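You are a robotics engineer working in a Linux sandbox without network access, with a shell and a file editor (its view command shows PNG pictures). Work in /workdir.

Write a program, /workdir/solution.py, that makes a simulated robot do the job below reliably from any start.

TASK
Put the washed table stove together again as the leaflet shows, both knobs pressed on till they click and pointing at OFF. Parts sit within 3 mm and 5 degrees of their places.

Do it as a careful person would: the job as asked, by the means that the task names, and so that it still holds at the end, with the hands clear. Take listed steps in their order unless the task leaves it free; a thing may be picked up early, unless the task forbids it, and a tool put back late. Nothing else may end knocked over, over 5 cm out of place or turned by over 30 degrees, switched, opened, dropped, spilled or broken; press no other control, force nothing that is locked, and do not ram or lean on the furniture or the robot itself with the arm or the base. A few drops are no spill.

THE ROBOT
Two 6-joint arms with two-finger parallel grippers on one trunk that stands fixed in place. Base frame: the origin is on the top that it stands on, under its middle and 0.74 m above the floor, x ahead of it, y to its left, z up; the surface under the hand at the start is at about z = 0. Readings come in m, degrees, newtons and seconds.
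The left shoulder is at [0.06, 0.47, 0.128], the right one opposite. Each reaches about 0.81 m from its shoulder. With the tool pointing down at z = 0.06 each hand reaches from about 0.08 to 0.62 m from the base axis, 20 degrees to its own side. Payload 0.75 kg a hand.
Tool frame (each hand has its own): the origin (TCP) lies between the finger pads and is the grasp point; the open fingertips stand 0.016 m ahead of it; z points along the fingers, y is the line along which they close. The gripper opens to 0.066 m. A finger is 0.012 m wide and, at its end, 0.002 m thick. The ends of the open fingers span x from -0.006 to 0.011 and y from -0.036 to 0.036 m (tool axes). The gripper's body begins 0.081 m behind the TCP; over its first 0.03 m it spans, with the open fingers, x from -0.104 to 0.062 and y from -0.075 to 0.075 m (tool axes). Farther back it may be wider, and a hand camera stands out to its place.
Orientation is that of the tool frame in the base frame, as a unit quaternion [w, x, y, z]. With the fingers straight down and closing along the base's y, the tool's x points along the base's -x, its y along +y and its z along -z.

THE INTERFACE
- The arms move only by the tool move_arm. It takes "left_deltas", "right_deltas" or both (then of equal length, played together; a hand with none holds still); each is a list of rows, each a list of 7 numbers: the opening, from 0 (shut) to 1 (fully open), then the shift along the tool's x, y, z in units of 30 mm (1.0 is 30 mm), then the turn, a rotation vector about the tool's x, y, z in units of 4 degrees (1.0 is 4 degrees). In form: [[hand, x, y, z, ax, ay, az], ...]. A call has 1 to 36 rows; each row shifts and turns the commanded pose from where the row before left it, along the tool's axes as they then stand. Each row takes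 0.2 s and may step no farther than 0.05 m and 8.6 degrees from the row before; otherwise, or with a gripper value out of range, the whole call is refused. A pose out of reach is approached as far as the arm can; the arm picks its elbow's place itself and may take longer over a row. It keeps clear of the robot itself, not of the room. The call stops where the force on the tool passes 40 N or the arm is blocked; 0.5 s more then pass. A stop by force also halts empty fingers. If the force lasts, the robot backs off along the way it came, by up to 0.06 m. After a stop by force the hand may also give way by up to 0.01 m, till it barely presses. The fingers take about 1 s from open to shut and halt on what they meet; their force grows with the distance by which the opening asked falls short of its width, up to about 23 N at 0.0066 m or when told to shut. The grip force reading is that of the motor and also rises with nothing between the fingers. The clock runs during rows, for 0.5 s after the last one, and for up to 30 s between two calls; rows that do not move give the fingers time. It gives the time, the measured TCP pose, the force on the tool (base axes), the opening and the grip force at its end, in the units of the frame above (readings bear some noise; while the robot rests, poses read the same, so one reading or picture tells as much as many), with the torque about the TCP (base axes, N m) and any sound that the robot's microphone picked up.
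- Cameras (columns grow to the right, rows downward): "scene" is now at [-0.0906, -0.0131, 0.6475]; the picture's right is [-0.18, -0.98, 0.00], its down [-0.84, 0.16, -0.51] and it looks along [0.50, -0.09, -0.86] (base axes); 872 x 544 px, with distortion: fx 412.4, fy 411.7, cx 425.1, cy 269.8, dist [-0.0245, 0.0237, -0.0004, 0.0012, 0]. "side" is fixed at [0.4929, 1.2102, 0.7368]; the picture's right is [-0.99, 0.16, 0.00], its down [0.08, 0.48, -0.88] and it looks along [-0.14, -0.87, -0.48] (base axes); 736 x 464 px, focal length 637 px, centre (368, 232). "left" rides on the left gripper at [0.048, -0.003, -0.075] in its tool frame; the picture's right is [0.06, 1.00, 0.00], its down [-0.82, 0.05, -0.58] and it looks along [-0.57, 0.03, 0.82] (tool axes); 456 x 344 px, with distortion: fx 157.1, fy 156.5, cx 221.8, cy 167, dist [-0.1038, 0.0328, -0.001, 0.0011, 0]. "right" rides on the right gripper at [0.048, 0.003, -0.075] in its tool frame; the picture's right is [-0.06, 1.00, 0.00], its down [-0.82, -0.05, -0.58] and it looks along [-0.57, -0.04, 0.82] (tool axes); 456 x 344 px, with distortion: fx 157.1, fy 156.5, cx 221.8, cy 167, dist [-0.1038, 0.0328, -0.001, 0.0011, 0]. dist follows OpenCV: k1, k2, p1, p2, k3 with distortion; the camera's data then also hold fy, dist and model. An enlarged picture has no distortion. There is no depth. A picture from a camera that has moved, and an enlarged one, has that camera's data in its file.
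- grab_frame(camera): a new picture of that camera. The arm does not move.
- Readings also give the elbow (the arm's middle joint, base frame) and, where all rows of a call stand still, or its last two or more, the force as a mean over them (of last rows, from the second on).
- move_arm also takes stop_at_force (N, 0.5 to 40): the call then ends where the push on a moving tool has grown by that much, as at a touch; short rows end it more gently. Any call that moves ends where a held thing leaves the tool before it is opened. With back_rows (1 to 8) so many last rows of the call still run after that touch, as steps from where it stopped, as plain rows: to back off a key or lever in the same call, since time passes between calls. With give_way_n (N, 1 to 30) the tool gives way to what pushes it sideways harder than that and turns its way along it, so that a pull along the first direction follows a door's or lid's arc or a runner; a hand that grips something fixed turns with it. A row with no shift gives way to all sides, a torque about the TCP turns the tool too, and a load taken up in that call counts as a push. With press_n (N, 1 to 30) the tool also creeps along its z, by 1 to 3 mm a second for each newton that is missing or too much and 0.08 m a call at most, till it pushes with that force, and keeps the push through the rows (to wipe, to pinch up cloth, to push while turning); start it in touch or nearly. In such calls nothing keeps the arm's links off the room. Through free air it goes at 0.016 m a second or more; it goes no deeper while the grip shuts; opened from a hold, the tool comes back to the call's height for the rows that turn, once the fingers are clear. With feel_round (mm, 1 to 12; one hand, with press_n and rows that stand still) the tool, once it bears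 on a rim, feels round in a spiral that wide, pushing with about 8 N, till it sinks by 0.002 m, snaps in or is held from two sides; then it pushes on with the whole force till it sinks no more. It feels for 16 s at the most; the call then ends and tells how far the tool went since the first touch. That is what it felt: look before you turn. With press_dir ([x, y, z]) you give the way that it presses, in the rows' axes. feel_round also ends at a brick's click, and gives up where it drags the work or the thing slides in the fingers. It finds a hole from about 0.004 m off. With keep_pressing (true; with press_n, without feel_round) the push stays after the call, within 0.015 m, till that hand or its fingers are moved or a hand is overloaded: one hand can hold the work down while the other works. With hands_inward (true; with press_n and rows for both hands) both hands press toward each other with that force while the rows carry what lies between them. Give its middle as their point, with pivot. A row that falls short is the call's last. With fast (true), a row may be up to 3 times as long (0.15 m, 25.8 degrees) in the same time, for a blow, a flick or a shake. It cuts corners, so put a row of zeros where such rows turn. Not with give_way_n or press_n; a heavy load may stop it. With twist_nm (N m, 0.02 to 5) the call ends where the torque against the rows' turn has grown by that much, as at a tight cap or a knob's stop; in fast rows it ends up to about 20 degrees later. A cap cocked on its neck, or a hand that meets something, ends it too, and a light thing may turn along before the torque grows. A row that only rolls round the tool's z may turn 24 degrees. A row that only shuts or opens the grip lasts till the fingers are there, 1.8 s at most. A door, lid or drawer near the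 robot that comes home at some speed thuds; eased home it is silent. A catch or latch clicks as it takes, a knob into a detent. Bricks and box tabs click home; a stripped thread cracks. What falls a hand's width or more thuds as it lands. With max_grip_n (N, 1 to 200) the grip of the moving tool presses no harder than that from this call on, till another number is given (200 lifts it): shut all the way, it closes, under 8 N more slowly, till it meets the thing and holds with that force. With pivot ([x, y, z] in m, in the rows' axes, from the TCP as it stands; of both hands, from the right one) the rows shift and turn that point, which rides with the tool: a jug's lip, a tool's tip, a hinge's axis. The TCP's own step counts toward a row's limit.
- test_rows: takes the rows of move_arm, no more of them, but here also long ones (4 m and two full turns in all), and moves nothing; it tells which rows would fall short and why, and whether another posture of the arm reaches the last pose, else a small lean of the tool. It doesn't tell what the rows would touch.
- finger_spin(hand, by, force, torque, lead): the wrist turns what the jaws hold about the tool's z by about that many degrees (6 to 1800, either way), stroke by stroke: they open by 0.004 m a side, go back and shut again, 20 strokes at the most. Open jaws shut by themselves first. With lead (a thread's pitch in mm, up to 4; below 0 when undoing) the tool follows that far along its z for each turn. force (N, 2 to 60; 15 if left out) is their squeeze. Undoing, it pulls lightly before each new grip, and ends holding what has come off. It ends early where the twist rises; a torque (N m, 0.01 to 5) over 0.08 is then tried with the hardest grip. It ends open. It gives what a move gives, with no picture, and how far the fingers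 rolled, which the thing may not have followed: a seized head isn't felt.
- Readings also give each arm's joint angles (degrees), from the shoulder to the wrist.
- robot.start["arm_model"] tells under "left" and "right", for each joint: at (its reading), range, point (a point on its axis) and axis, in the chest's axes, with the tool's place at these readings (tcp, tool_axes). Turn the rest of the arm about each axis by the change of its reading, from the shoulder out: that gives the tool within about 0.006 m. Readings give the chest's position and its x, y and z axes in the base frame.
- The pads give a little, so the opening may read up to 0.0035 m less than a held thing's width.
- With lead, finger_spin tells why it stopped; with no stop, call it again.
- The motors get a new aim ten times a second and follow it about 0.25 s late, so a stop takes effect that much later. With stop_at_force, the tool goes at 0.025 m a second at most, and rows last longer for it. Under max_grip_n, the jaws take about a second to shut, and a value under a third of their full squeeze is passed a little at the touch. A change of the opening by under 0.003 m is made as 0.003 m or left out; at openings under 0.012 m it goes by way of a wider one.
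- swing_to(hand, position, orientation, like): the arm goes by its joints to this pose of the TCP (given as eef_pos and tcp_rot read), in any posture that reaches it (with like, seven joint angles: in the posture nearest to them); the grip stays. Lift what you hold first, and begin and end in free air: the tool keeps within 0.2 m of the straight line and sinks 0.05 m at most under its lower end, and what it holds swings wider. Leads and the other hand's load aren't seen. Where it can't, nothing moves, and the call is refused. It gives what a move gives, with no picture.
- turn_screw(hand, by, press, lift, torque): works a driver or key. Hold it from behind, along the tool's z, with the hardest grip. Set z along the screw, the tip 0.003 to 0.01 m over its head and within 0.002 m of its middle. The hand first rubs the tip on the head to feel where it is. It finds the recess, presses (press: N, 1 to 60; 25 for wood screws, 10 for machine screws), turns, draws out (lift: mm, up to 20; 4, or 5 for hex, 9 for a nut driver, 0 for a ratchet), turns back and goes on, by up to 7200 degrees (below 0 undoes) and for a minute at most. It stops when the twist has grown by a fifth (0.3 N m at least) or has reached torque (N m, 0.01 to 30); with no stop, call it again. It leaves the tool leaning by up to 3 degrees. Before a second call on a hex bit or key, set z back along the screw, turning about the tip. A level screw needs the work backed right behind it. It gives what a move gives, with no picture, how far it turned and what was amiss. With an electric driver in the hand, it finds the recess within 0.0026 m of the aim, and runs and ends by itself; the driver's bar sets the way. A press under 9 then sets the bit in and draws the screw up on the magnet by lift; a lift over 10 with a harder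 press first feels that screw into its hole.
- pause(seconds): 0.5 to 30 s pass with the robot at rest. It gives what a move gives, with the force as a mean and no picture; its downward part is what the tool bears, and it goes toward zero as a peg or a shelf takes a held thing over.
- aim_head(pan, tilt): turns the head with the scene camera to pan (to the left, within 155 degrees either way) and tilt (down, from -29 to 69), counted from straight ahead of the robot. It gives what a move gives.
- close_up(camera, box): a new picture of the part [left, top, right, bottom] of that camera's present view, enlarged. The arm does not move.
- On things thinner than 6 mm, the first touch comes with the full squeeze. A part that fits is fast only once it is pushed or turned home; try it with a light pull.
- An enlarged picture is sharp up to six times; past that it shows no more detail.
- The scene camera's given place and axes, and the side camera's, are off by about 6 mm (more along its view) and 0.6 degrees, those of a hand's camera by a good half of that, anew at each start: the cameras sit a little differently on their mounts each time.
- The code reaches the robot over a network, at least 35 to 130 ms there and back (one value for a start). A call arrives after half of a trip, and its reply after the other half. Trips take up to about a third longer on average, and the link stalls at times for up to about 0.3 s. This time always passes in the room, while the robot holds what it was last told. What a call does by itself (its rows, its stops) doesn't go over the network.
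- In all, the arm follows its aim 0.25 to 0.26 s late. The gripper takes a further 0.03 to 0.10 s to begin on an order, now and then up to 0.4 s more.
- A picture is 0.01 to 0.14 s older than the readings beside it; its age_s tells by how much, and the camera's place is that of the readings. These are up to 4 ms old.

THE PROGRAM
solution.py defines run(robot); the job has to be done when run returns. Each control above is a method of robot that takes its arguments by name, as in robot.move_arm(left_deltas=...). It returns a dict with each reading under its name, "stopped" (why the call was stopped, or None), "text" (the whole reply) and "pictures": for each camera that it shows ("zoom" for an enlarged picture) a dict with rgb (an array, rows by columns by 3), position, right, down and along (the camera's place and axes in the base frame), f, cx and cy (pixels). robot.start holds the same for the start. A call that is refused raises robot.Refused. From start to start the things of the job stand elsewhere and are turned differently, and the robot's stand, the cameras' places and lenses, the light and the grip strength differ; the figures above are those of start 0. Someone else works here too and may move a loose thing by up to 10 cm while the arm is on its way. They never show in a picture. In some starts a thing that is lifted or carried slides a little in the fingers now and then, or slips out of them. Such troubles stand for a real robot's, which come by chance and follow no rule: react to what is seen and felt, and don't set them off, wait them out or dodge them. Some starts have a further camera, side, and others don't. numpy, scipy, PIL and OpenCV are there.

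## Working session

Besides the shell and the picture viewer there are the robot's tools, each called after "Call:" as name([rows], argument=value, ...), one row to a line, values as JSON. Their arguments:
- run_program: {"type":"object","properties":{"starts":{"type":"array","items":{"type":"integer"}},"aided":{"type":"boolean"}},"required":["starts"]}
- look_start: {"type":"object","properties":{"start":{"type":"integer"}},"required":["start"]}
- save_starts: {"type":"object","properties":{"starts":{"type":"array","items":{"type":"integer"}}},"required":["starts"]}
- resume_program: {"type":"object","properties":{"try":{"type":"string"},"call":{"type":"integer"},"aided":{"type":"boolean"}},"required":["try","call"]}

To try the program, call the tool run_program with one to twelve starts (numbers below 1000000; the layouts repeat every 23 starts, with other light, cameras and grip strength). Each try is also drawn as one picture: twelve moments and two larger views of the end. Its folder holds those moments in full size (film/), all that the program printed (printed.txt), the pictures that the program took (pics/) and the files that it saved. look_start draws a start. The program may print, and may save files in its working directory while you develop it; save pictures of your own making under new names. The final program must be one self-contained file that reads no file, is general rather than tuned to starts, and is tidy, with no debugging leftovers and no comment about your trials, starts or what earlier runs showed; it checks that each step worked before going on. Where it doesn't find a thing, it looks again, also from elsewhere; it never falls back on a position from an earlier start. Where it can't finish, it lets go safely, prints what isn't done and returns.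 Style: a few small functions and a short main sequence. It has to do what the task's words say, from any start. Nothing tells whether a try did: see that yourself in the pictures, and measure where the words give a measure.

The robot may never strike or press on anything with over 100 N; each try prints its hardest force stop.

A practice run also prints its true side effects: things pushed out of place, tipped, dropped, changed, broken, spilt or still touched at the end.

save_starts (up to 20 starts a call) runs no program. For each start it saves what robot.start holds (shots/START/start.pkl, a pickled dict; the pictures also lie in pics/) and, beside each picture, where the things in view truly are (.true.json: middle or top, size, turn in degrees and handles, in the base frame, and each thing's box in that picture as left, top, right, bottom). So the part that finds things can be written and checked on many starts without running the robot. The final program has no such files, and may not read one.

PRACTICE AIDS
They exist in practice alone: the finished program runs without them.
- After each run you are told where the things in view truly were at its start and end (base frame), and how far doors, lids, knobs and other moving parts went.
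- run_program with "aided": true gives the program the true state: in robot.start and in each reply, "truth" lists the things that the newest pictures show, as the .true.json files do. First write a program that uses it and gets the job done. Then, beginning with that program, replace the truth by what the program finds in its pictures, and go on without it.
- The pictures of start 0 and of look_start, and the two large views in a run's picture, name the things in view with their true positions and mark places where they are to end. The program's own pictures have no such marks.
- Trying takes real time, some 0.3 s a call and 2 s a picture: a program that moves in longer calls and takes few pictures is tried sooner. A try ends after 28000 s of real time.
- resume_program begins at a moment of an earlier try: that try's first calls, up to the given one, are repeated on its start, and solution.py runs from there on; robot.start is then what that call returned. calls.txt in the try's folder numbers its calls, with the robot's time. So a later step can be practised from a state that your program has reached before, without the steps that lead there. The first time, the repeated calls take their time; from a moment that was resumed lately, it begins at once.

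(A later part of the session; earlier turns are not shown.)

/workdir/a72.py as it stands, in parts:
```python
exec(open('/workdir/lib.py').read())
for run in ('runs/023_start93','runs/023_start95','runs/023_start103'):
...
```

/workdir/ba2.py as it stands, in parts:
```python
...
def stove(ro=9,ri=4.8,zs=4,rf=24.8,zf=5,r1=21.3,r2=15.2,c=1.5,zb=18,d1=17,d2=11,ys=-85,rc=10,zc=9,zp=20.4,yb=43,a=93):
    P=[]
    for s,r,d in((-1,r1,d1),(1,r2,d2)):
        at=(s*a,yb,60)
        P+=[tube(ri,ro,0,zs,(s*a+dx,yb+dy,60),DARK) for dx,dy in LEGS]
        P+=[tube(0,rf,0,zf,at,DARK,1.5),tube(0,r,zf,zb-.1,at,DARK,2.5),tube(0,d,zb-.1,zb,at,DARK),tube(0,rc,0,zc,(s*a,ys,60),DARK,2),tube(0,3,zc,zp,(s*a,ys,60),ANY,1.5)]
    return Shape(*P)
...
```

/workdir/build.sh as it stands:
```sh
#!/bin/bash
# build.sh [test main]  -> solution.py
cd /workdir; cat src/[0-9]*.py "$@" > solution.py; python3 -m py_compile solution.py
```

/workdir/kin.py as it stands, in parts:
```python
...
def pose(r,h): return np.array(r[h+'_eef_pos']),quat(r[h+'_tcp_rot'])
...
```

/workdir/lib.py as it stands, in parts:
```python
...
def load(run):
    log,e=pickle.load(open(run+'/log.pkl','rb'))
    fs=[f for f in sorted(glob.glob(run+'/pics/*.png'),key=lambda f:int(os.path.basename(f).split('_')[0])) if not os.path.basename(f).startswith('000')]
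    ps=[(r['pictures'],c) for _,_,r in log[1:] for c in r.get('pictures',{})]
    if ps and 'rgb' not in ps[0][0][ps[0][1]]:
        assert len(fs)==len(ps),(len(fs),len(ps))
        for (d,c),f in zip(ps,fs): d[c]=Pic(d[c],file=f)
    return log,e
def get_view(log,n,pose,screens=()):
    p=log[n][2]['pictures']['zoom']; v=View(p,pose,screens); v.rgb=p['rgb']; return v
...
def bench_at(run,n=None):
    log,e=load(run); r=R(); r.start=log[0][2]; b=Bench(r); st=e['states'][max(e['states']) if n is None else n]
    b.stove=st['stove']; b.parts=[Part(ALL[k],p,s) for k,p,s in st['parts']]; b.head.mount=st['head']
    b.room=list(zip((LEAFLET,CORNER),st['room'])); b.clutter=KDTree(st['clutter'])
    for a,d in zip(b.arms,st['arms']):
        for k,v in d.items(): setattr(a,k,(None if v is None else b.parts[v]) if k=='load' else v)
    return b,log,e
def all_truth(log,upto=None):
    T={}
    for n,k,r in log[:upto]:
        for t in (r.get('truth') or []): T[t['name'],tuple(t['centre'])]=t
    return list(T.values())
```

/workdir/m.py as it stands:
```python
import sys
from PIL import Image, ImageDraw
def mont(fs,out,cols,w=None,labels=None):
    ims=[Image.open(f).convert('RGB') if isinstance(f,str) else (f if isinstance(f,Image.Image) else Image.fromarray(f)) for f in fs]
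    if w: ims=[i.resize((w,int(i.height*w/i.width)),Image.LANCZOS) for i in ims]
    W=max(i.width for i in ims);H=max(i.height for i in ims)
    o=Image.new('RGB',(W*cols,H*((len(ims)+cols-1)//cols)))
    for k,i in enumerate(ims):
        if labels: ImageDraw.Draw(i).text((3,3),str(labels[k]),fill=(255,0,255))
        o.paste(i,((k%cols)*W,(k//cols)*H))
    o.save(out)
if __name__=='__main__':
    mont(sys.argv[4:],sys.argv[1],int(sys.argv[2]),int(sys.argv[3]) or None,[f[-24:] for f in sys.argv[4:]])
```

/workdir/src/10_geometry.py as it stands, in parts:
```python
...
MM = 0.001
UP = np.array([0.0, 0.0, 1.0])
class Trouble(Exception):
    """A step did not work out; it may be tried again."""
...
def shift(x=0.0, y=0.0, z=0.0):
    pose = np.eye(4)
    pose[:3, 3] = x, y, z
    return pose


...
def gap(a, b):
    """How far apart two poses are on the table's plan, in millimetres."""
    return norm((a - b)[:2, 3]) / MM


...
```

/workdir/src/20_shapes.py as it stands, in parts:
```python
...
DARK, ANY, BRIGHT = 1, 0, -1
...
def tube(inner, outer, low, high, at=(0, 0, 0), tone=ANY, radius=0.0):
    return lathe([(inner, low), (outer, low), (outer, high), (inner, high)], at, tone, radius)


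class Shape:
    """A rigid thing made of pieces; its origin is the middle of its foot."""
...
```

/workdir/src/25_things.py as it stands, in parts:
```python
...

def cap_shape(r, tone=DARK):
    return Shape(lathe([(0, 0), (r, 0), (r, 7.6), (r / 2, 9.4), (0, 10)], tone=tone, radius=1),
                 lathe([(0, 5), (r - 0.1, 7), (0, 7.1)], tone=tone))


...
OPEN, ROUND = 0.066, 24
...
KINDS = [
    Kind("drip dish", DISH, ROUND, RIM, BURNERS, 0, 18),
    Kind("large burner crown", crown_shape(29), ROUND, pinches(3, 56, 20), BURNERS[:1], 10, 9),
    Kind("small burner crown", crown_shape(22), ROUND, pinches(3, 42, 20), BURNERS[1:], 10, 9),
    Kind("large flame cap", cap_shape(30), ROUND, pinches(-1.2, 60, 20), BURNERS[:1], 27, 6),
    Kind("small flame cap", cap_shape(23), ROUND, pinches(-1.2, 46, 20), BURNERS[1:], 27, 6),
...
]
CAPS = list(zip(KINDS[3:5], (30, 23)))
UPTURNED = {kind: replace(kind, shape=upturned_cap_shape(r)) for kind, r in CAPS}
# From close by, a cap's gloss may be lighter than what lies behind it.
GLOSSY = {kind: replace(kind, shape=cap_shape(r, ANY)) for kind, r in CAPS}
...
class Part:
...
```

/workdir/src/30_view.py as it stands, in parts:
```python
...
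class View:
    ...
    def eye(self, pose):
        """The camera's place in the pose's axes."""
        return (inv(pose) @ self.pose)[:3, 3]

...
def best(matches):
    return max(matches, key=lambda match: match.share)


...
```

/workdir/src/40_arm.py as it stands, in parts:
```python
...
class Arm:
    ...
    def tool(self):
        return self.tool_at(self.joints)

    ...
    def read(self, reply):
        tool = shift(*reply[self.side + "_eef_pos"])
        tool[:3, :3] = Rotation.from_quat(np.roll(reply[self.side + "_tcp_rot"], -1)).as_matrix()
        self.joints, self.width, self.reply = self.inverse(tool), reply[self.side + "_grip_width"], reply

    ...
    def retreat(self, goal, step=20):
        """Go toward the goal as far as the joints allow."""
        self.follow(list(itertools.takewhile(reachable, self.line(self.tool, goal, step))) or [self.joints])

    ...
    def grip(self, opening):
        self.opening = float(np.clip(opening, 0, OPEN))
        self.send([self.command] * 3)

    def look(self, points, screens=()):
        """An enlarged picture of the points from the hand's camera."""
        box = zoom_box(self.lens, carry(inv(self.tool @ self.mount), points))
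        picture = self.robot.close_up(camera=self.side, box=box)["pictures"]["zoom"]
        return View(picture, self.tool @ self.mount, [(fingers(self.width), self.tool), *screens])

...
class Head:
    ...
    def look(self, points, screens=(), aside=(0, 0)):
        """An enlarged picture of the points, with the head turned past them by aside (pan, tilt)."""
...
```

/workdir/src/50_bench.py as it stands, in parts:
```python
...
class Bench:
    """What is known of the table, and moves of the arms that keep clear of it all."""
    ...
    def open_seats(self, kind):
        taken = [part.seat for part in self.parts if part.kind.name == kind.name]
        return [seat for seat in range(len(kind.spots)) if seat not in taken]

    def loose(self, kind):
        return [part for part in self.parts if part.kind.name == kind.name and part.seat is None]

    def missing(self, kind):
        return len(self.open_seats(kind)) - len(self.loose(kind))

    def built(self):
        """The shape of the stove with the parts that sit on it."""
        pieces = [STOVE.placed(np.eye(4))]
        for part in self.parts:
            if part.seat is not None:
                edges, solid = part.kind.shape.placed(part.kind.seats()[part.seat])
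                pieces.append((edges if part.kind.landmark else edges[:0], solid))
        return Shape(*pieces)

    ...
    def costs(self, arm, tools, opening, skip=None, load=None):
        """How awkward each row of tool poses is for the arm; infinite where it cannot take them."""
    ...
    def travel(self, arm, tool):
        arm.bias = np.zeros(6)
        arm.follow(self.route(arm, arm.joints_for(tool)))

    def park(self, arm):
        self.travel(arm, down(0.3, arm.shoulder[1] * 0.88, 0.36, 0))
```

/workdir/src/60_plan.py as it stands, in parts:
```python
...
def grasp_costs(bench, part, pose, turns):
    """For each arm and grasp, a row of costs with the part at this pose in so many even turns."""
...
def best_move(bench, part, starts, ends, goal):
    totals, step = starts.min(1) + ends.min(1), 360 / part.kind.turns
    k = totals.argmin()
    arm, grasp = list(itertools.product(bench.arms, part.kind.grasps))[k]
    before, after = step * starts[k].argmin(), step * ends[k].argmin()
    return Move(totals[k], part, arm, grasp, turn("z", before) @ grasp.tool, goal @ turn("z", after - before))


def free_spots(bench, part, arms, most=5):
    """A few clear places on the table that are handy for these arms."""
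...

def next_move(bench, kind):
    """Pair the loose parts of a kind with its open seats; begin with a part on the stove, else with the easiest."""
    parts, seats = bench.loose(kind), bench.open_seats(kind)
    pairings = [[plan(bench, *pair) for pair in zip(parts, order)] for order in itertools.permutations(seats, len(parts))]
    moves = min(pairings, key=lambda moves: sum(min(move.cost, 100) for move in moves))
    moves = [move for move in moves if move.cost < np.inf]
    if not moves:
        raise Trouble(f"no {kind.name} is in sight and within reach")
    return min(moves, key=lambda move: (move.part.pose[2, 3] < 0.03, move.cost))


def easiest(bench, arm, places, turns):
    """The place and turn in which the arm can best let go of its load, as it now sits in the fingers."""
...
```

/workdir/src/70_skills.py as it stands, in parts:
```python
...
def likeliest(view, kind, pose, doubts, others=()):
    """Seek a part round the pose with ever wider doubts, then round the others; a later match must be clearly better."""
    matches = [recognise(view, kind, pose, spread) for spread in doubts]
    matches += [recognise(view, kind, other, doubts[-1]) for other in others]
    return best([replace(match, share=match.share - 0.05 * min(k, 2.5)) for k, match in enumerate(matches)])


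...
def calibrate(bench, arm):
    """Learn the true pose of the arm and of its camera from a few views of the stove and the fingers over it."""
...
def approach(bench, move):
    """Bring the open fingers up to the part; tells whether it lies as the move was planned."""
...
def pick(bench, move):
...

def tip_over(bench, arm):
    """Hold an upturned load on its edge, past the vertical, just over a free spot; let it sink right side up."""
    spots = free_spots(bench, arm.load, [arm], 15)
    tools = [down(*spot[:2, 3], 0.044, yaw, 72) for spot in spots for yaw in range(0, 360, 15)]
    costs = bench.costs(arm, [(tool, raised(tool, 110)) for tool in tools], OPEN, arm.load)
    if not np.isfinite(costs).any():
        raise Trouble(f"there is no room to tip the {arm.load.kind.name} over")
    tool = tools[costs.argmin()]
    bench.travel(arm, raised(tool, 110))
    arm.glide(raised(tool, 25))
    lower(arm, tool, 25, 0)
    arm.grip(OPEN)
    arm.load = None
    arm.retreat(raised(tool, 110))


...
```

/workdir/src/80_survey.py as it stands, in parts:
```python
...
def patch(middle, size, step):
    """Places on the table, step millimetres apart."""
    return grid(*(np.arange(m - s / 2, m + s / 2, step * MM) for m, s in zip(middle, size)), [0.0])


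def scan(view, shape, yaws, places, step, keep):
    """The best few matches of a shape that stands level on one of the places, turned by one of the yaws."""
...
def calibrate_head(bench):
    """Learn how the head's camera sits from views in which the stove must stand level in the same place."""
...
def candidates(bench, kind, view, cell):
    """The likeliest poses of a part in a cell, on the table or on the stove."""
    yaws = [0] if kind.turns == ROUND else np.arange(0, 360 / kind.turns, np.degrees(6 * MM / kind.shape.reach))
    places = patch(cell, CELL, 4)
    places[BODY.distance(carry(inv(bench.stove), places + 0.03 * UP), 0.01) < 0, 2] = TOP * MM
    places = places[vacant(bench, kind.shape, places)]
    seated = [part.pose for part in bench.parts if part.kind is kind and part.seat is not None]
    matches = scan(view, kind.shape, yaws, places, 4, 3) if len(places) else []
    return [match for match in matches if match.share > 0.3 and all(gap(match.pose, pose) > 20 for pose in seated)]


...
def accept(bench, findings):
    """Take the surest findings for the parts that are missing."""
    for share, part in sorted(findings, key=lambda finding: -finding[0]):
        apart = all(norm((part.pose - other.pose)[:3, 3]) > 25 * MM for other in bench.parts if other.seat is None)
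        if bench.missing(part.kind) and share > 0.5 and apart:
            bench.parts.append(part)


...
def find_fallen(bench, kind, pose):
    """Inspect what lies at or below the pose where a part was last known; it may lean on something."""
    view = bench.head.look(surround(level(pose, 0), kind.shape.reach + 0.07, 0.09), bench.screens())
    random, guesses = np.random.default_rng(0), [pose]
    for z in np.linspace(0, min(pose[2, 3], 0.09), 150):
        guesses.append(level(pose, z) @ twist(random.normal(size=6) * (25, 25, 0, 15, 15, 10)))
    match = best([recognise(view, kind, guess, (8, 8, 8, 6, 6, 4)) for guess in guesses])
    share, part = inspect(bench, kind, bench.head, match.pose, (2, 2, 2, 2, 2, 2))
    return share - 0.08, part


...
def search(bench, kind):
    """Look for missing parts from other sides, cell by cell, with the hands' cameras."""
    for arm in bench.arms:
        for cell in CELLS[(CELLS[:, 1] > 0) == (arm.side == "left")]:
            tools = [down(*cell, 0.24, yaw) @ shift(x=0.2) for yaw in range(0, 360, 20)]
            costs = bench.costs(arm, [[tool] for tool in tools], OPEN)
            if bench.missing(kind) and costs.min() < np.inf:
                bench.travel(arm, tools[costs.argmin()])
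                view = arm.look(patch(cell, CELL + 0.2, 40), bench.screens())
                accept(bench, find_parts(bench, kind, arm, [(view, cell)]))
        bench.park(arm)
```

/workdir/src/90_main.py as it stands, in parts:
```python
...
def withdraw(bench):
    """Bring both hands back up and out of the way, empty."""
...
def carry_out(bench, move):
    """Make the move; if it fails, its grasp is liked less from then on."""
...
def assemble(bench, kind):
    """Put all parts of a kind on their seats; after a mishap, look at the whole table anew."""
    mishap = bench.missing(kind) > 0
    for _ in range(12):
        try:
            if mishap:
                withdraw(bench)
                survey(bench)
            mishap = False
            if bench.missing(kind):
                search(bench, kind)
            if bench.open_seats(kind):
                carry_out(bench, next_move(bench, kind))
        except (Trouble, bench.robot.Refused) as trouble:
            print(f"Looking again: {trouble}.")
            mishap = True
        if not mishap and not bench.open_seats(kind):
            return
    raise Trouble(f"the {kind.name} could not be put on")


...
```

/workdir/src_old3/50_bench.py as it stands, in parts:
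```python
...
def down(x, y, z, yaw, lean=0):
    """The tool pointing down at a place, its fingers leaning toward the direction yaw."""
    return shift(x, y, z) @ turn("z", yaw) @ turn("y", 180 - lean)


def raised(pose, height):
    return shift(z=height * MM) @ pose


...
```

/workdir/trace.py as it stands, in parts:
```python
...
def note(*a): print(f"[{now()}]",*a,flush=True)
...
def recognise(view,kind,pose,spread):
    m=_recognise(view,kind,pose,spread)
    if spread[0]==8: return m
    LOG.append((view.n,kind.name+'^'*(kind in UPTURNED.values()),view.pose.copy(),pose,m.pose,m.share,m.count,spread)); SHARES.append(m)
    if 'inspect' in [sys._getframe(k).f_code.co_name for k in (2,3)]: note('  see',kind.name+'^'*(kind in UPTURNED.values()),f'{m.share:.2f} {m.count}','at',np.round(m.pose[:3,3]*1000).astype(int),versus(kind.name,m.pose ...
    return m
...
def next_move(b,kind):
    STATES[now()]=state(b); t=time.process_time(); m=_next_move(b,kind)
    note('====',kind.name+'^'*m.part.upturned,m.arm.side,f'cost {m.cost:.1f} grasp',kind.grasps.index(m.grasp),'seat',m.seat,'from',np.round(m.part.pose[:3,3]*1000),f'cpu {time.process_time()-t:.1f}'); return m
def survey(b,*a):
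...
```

View /workdir/v/a.png

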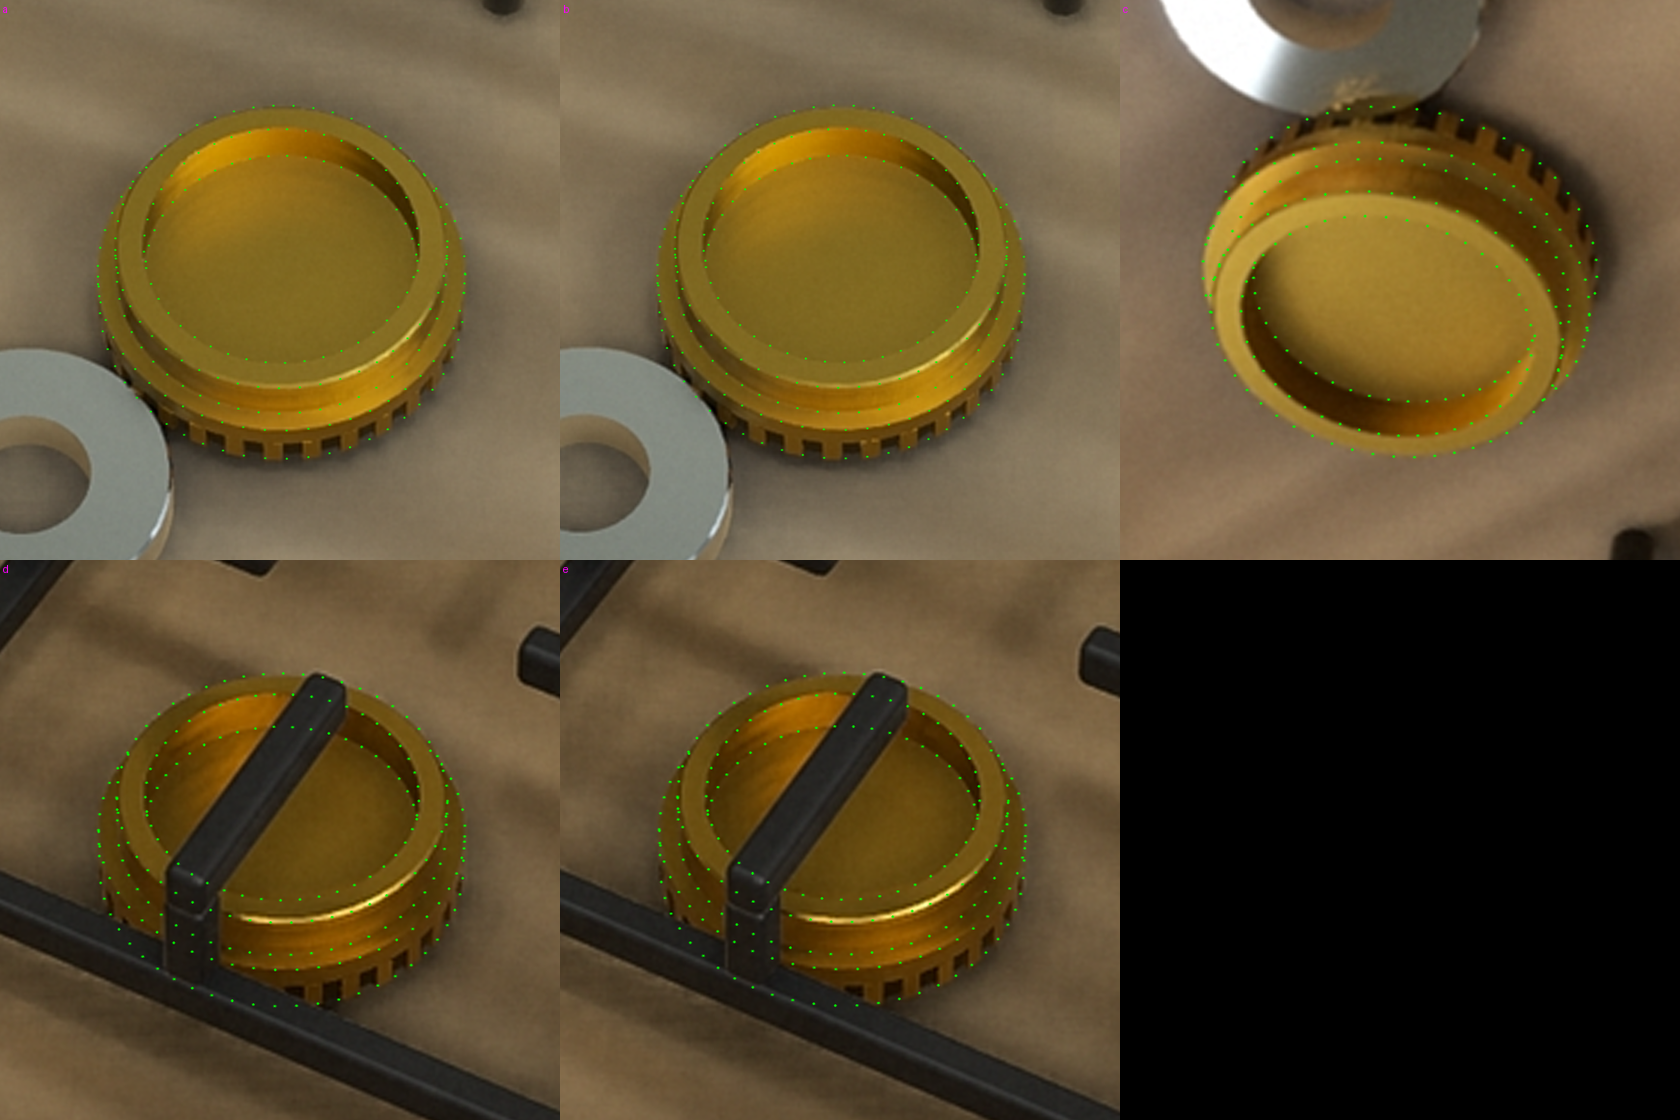

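```bash
cd /workdir; cat > a74.py <<'EOF'
exec(open('/workdir/lib.py').read())
def ucs(r): return Shape(tube(0, r, 4.6, 13.5), tube(r - 7, r - 3, 13.5, 21.3))
U={KINDS[1].name:replace(KINDS[1],shape=ucs(29)),KINDS[2].name:replace(KINDS[2],shape=ucs(22))}; K={k.name:k for k in KINDS}
R=[]
for run in sorted(glob.glob('runs/02[02]_start*')):
    log,e=load(run); seen=set()
    for f in e['fits']:
        if f[1] in U and log[f[0]][1].get('camera')=='scene' and f[0] not in seen and f[0]<125:
            seen.add(f[0]); v=get_view(log,f[0],f[2]); T=[t for t in log[f[0]][2]['truth'] if t['name']==f[1]]
            real=bool(T) and norm(T[0]['centre'][:2]-f[3][:2,3])<0.012
            a=likeliest(v,K[f[1]],f[3],[f[7]]).share; b=likeliest(v,U[f[1]],f[3],[f[7]]).share
            R.append((f[1][0]=='l',real,a,b))
R=np.array(R,float)
np.set_printoptions(precision=2)
for big in (1,0):
    for real in (1,0):
        r=R[(R[:,0]==big)&(R[:,1]==real)]; print(big,real,len(r),'upright',np.percentile(r[:,2],[0,50,100]),'upturned',np.percentile(r[:,3],[0,50,90,100]),'diff',np.percentile(r[:,2]-r[:,3],[0,10,50]))
EOF
time python3 a74.py
```

```text
1 1 24 upright [ 0.67  0.72  0.77] upturned [ 0.25  0.39  0.47  0.48] diff [ 0.22  0.24  0.33]
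1 0 48 upright [ 0.13  0.29  0.44] upturned [ 0.15  0.26  0.42  0.48] diff [-0.10 -0.08 -0.01]
0 1 24 upright [ 0.63  0.71  0.81] upturned [ 0.28  0.38  0.44  0.46] diff [ 0.23  0.25  0.34]
0 0 48 upright [ 0.21  0.32  0.46] upturned [ 0.17  0.28  0.42  0.45] diff [-0.12 -0.04  0.04]
real	0m52.660s
user	0m49.561s
sys	0m2.058s
```

```bash
cd /workdir; python3 - <<'EOF'
import re
def sub(f,a,b):
    s=open(f).read(); assert s.count(a)==1,(f,a,s.count(a)); open(f,'w').write(s.replace(a,b))
sub('src/20_shapes.py','''def cap_shape(r, tone=DARK):''','''def upturned_crown_shape(r):
    return Shape(tube(0, r - 9.2, 0, 4.6), tube(0, r, 4.6, 13.5), tube(r - 7, r - 3, 13.5, 21.3))


def cap_shape(r, tone=DARK):''')
sub('src/25_things.py','''CAPS = list(zip(KINDS[3:5], (30, 23)))
UPTURNED = {kind: replace(kind, shape=upturned_cap_shape(r)) for kind, r in CAPS}
''','''CROWNS, CAPS = list(zip(KINDS[1:3], (29, 22))), list(zip(KINDS[3:5], (30, 23)))
UPTURNED = {kind: replace(kind, shape=shape(r))
            for kinds, shape in ((CROWNS, upturned_crown_shape), (CAPS, upturned_cap_shape)) for kind, r in kinds}
''')
sub('src/50_bench.py','''    def built(self):''','''    def is_known(self, kind, pose):
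        """Whether a loose part, or a seated one of this kind, is known to be there."""
        return any(norm((part.pose - pose)[:3, 3]) < 25 * MM for part in self.parts
                   if part.seat is None or part.kind.name == kind.name)

    def built(self):''')
sub('src/80_survey.py','''    seated = [part.pose for part in bench.parts if part.kind is kind and part.seat is not None]
    matches = scan(view, kind.shape, yaws, places, 4, 3) if len(places) else []
    return [match for match in matches if match.share > 0.3 and all(gap(match.pose, pose) > 20 for pose in seated)]
''','''    matches = scan(view, kind.shape, yaws, places, 4, 3) if len(places) else []
    return [match for match in matches if match.share > 0.3 and not bench.is_known(kind, match.pose)]
''')
sub('src/80_survey.py','''        apart = all(norm((part.pose - other.pose)[:3, 3]) > 25 * MM for other in bench.parts if other.seat is None)
        if bench.missing(part.kind) and share > 0.5 and apart:
''','''        if bench.missing(part.kind) and share > 0.5 and not bench.is_known(part.kind, part.pose):
''')
sub('src/80_survey.py','''    match = best([recognise(view, kind, guess, (8, 8, 8, 6, 6, 4)) for guess in guesses])
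''','''    matches = [recognise(view, kind, guess, (8, 8, 8, 6, 6, 4)) for guess in guesses]
    match = max(matches, key=lambda match: match.share - bench.is_known(kind, match.pose))
''')
sub('src/80_survey.py','costs.min() < np.inf:','costs.min() < 2:')
sub('src/60_plan.py','''    moves = [move for move in moves if move.cost < np.inf]
    if not moves:
        raise Trouble(f"no {kind.name} is in sight and within reach")
    return min(moves, key=lambda move: (move.part.pose[2, 3] < 0.03, move.cost))
''','''    moves = [move for move in moves if move.cost < np.inf] or clearing_moves(bench, kind)
    if not moves:
        raise Trouble(f"no {kind.name} is in sight and within reach")
    return min(moves, key=lambda move: (move.part.pose[2, 3] < 0.03, move.cost))
''')
sub('src/60_plan.py','''def next_move(bench, kind):''','''def clearing_moves(bench, kind):
    """Moves that take away another part which may hem in or hide one of this kind."""
    places = [part.pose for part in (*bench.loose(kind), bench.latest) if part and part.kind.name == kind.name]
    moves = []
    for part in bench.parts:
        near = any(gap(part.pose, place) < part.kind.shape.reach / MM + 50 for place in places)
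        if near and part.seat is None and part.kind.name != kind.name:
            spots = [spot for spot in free_spots(bench, part, bench.arms, 12) if gap(spot, part.pose) > 100]
            starts, *ends = (grasp_costs(bench, part, pose, part.kind.turns) for pose in (part.pose, *spots))
            moves += [best_move(bench, part, starts, costs, spot) for costs, spot in zip(ends, spots)]
    return [move for move in moves if move.cost < np.inf]


def next_move(bench, kind):''')
sub('src/90_main.py','''                carry_out(bench, next_move(bench, kind))
''','''                move = next_move(bench, kind)
                carry_out(bench, move)
                if move.part.kind.name != kind.name:
                    raise Trouble(f"the {move.part.kind.name} was in the way")
''')
sub('src/70_skills.py','''    tools = [down(*spot[:2, 3], 0.044, yaw, 72) for''','''    tools = [down(*spot[:2, 3], TIP[0], yaw, TIP[1]) for''')
sub('src/70_skills.py','''def tip_over(bench, arm):''','''TIP = [0.044, 72]


def tip_over(bench, arm):''')
sub('trace.py','kind.grasps.index(m.grasp)','m.part.kind.grasps.index(m.grasp)')
sub('trace.py',"note('====',kind.name+","note('====',m.part.kind.name+")
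EOF
cat > a75.py <<'EOF'
exec(open('/workdir/lib.py').read())
import time
ALL=KINDS+[UPTURNED[k] for k in KINDS[3:5]]
for s in (92,93,94,95,96,99):
    b,log,e=bench_at(f'runs/023_start{s}')
    kind=[k for k in KINDS if b.open_seats(k)][0]
    T=[t for t in all_truth(log) if t['name']==kind.name][-1]; b.latest=Part(kind,shift(*T['centre']))
    t=time.time()
    try:
        m=next_move(b,kind); print(s,kind.name,b.missing(kind),'->',m.part.kind.name,m.arm.side,round(m.cost,1),m.part.pose[:3,3]*1000,m.goal[:3,3]*1000,round(time.time()-t,1))
    except Trouble as x: print(s,x, [(p.kind.name,round(gap(p.pose,b.latest.pose))) for p in b.parts if p.seat is None])
    for arm in b.arms:
        part=Part(KINDS[2],np.eye(4)); spots=free_spots(b,part,[arm],15)
        for z,lean in ((.044,72),(.055,80),(.062,85),(.068,90)):
            tools=[down(*spot[:2,3],z,yaw,lean) for spot in spots for yaw in range(0,360,15)]
            c=b.costs(arm,[(tool,raised(tool,110)) for tool in tools],OPEN); print('   ',arm.side,lean,np.isfinite(c).sum(),round(c.min(),1),end='')
        print()
EOF
python3 a75.py
```

```text
92 no large flame cap is in sight and within reach [('pan stand', 515), ('pan stand', 92), ('stove knob', 170), ('stove knob', 735), ('large flame cap', 7), ('small flame cap', 531), ('knob bezel', 665), ('knob bezel', 295)]
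    left 72 112 2.5    left 80 90 3.3    left 85 77 3.5    left 90 65 3.8
    right 72 46 2.7    right 80 19 3.1    right 85 12 3.7    right 90 4 4.2
93 large burner crown 0 -> large burner crown left 1.9 [409.0 307.1  -4.0] [ 387.1  103.9   70.0] 0.7
    left 72 68 2.9    left 80 52 3.3    left 85 46 4.0    left 90 40 4.3
    right 72 32 2.9    right 80 21 3.4    right 85 16 3.7    right 90 13 4.1
94 no large flame cap is in sight and within reach [('pan stand', 93), ('pan stand', 509), ('stove knob', 185), ('stove knob', 633), ('small flame cap', 703), ('knob bezel', 242), ('knob bezel', 467)]
    left 72 68 3.0    left 80 50 3.8    left 85 39 4.1    left 90 34 4.5
    right 72 26 3.3    right 80 19 3.9    right 85 13 4.4    right 90 9 4.8
95 no large burner crown is in sight and within reach [('pan stand', 600), ('pan stand', 10), ('stove knob', 147), ('stove knob', 773), ('small burner crown', 707), ('large flame cap', 288), ('small flame cap', 821), ('knob bezel', 810), ('knob bezel', 196)]
    left 72 75 2.5    left 80 56 3.2    left 85 44 3.4    left 90 39 4.2
    right 72 29 2.7    right 80 26 3.3    right 85 19 3.7    right 90 15 4.1
96 no large flame cap is in sight and within reach [('pan stand', 537), ('pan stand', 52), ('stove knob', 566), ('stove knob', 195), ('large flame cap', 2), ('small flame cap', 615), ('knob bezel', 225), ('knob bezel', 752)]
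    left 72 82 2.6    left 80 61 2.9    left 85 48 3.5    left 90 37 3.8
    right 72 29 2.5    right 80 23 3.1    right 85 16 4.3    right 90 13 4.7
99 no small flame cap is in sight and within reach [('pan stand', 633), ('pan stand', 48), ('stove knob', 262), ('stove knob', 698), ('small flame cap', 4), ('knob bezel', 778), ('knob bezel', 187)]
    left 72 78 2.4    left 80 61 3.0    left 85 56 3.2    left 90 47 3.9
    right 72 32 2.5    right 80 19 3.1    right 85 15 3.3    right 90 9 4.1Traceback (most recent call last):
  File "<stdin>", line 4, in <module>
  File "<stdin>", line 3, in sub
AssertionError: ('src/20_shapes.py', 'def cap_shape(r, tone=DARK):', 0)
```

```bash
cd /workdir; grep -n 'def cap_shape' src/*.py; cat > ed.py <<'EOF'
import glob
def sub(a,b,files=None):
    fs=[f for f in (files or sorted(glob.glob('/workdir/src/*.py'))) if a in open(f).read()]
    assert len(fs)==1,(a,fs); s=open(fs[0]).read(); assert s.count(a)==1,(a,s.count(a)); open(fs[0],'w').write(s.replace(a,b))
EOF
python3 - <<'EOF'
from ed import sub
sub('''def cap_shape(r, tone=DARK):''','''def upturned_crown_shape(r):
    return Shape(tube(0, r - 9.2, 0, 4.6), tube(0, r, 4.6, 13.5), tube(r - 7, r - 3, 13.5, 21.3))


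def cap_shape(r, tone=DARK):''')
sub('''CAPS = list(zip(KINDS[3:5], (30, 23)))
UPTURNED = {kind: replace(kind, shape=upturned_cap_shape(r)) for kind, r in CAPS}
''','''CROWNS, CAPS = list(zip(KINDS[1:3], (29, 22))), list(zip(KINDS[3:5], (30, 23)))
UPTURNED = {kind: replace(kind, shape=shape(r))
            for kinds, shape in ((CROWNS, upturned_crown_shape), (CAPS, upturned_cap_shape)) for kind, r in kinds}
''')
sub('''    def built(self):''','''    def is_known(self, kind, pose):
        """Whether a loose part, or a seated one of this kind, is known to be there."""
        return any(norm((part.pose - pose)[:3, 3]) < 25 * MM for part in self.parts
                   if part.seat is None or part.kind.name == kind.name)

    def built(self):''')
sub('''    seated = [part.pose for part in bench.parts if part.kind is kind and part.seat is not None]
    matches = scan(view, kind.shape, yaws, places, 4, 3) if len(places) else []
    return [match for match in matches if match.share > 0.3 and all(gap(match.pose, pose) > 20 for pose in seated)]
''','''    matches = scan(view, kind.shape, yaws, places, 4, 3) if len(places) else []
    return [match for match in matches if match.share > 0.3 and not bench.is_known(kind, match.pose)]
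''')
sub('''        apart = all(norm((part.pose - other.pose)[:3, 3]) > 25 * MM for other in bench.parts if other.seat is None)
        if bench.missing(part.kind) and share > 0.5 and apart:
''','''        if bench.missing(part.kind) and share > 0.5 and not bench.is_known(part.kind, part.pose):
''')
sub('''    match = best([recognise(view, kind, guess, (8, 8, 8, 6, 6, 4)) for guess in guesses])
''','''    matches = [recognise(view, kind, guess, (8, 8, 8, 6, 6, 4)) for guess in guesses]
    match = max(matches, key=lambda match: match.share - bench.is_known(kind, match.pose))
''')
sub('costs.min() < np.inf:','costs.min() < 2:')
sub('''    moves = [move for move in moves if move.cost < np.inf]
    if not moves:
''','''    moves = [move for move in moves if move.cost < np.inf] or clearing_moves(bench, kind)
    if not moves:
''')
sub('''def next_move(bench, kind):''','''def clearing_moves(bench, kind):
    """Moves that take away another part which may hem in or hide one of this kind."""
    places = [part.pose for part in (*bench.loose(kind), bench.latest) if part and part.kind.name == kind.name]
    moves = []
    for part in bench.parts:
        near = any(gap(part.pose, place) < part.kind.shape.reach / MM + 50 for place in places)
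        if near and part.seat is None and part.kind.name != kind.name:
            spots = [spot for spot in free_spots(bench, part, bench.arms, 12) if gap(spot, part.pose) > 100]
            starts, *ends = (grasp_costs(bench, part, pose, part.kind.turns) for pose in (part.pose, *spots))
            moves += [best_move(bench, part, starts, costs, spot) for costs, spot in zip(ends, spots)]
    return [move for move in moves if move.cost < np.inf]


def next_move(bench, kind):''')
sub('''                carry_out(bench, next_move(bench, kind))
''','''                move = next_move(bench, kind)
                carry_out(bench, move)
                if move.part.kind.name != kind.name:
                    raise Trouble(f"the {move.part.kind.name} was in the way")
''')
sub('''    tools = [down(*spot[:2, 3], 0.044, yaw, 72) for''','''    tools = [down(*spot[:2, 3], TIP[0], yaw, TIP[1]) for''')
sub('''def tip_over(bench, arm):''','''TIP = [0.044, 72]


def tip_over(bench, arm):''')
sub('kind.grasps.index(m.grasp)','m.part.kind.grasps.index(m.grasp)',['trace.py'])
sub("note('====',kind.name+","note('====',m.part.kind.name+",['trace.py'])
EOF
sed -i '/for arm in b.arms:/,$d' a75.py; python3 a75.py
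```

```text
src/25_things.py:41:def cap_shape(r, tone=DARK):
92 large flame cap 0 -> pan stand left 0.1 [384.4 193.1  -0.3] [ 120.0  220.0    0.0] 3.0
93 large burner crown 0 -> large burner crown left 1.9 [409.0 307.1  -4.0] [ 387.1  103.9   70.0] 0.7
94 large flame cap 1 -> pan stand left 0.0 [380.5 260.1  -0.4] [ 440.0  420.0    0.0] 0.2
95 large burner crown 1 -> pan stand left 0.0 [440.3 299.3  -0.5] [ 460.0  460.0    0.0] 0.1
96 large flame cap 0 -> pan stand left 0.1 [390.5 256.9  -0.3] [ 200.0  280.0    0.0] 3.2
99 small flame cap 0 -> pan stand right 0.0 [ 398.8 -376.1   -1.0] [ 280.0 -520.0    0.0] 3.2
```

```bash
cd /workdir; cat > t12.py <<'EOF'
_seat=seat; DROPS=dict(rng=None,done=set(),fails=0)
def seat(bench,move):
    arm,part=move.arm,move.part; rng=DROPS['rng']
    if 'cap' not in part.kind.name or DROPS['done']:
        DROPS['fails']=0; return _seat(bench,move)
    stand=min(bench.loose(KINDS[5]),key=lambda s:gap(s.pose,part.pose))
    place=shift(*stand.pose[:2,3]+rng.uniform(-.06,.06,2),0.085)
    try: goal=easiest(bench,arm,[place],ROUND); bench.travel(arm,goal@inv(arm.hold))
    except Trouble as x: note('test skip',x); return _seat(bench,move)
    DROPS['done'].add(1); P=arm.tool@arm.hold
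    arm.grip(OPEN); arm.retreat(raised(arm.tool,20)); part.pose=P; arm.load=None
    withdraw(bench); bench.head.look(patch(P[:2,3],(0.4,0.4),40))
    note('DROP',part.kind.name,np.round(P[:3,3]*1000),'->',[(t['centre'],t['tilt']) for t in ROB[0].truth if t['name']==part.kind.name])
    raise Trouble('test drop')
_sv=survey
def survey(b):
    DROPS['fails']+=1
    if DROPS['fails']>4: raise RuntimeError('GIVE UP')
    _sv(b)
_tip=tip_over
def tip_over(bench,arm):
    part=arm.load; _tip(bench,arm); P=arm.tool; bench.park(arm); bench.head.look(patch(P[:2,3],(0.4,0.4),40))
    note('TIPPED',TIP,part.kind.name,np.round(P[:2,3]*1000),[(t['centre'],t['tilt']) for t in ROB[0].truth if t['name']==part.kind.name])
def main(robot):
    bench=Bench(robot); withdraw(bench); calibrate_head(bench); survey(bench)
    for arm in bench.arms: calibrate(bench,arm)
    rng=DROPS['rng']=np.random.default_rng(int(abs(bench.stove[0,3])*1e7))
    assemble(bench,KINDS[0])
    for kind in KINDS[1:3]:
        part=bench.loose(kind)[0]
        try:
          for _ in range(3):
            part.kind=UPTURNED[kind]; move=next_move(bench,kind); part.kind=kind
            if move.seat is None: break
            if approach(bench,move):
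                pick(bench,move); part.pose=shift(9,9); tip_over(bench,move.arm); note('FLIPPED',kind.name); break
        except Trouble as e: note('test skip',e)
        part.kind=kind; withdraw(bench)
        if kind is KINDS[1]:
            T=[t for t in robot.truth if t['name']==kind.name]
            if T: part.pose=shift(*T[0]['centre'][:2])
    DROPS['fails']=0; survey(bench)
    note('NOW',[(p.kind.name,p.upturned) for p in bench.parts if 'crown' in p.kind.name])
    if rng.random()<0.6: TIP[:]=0.062,85
    for kind in KINDS[1:3]:
        try: assemble(bench,kind)
        except RuntimeError as x:
            note('GAVE UP',x); DROPS['fails']=0; withdraw(bench)
    TIP[:]=0.044,72
    for kind in KINDS[3:6]: assemble(bench,kind)
    note('DONE')
EOF
./build.sh rec.py trace.py t12.py
```

```text
(no output)
```

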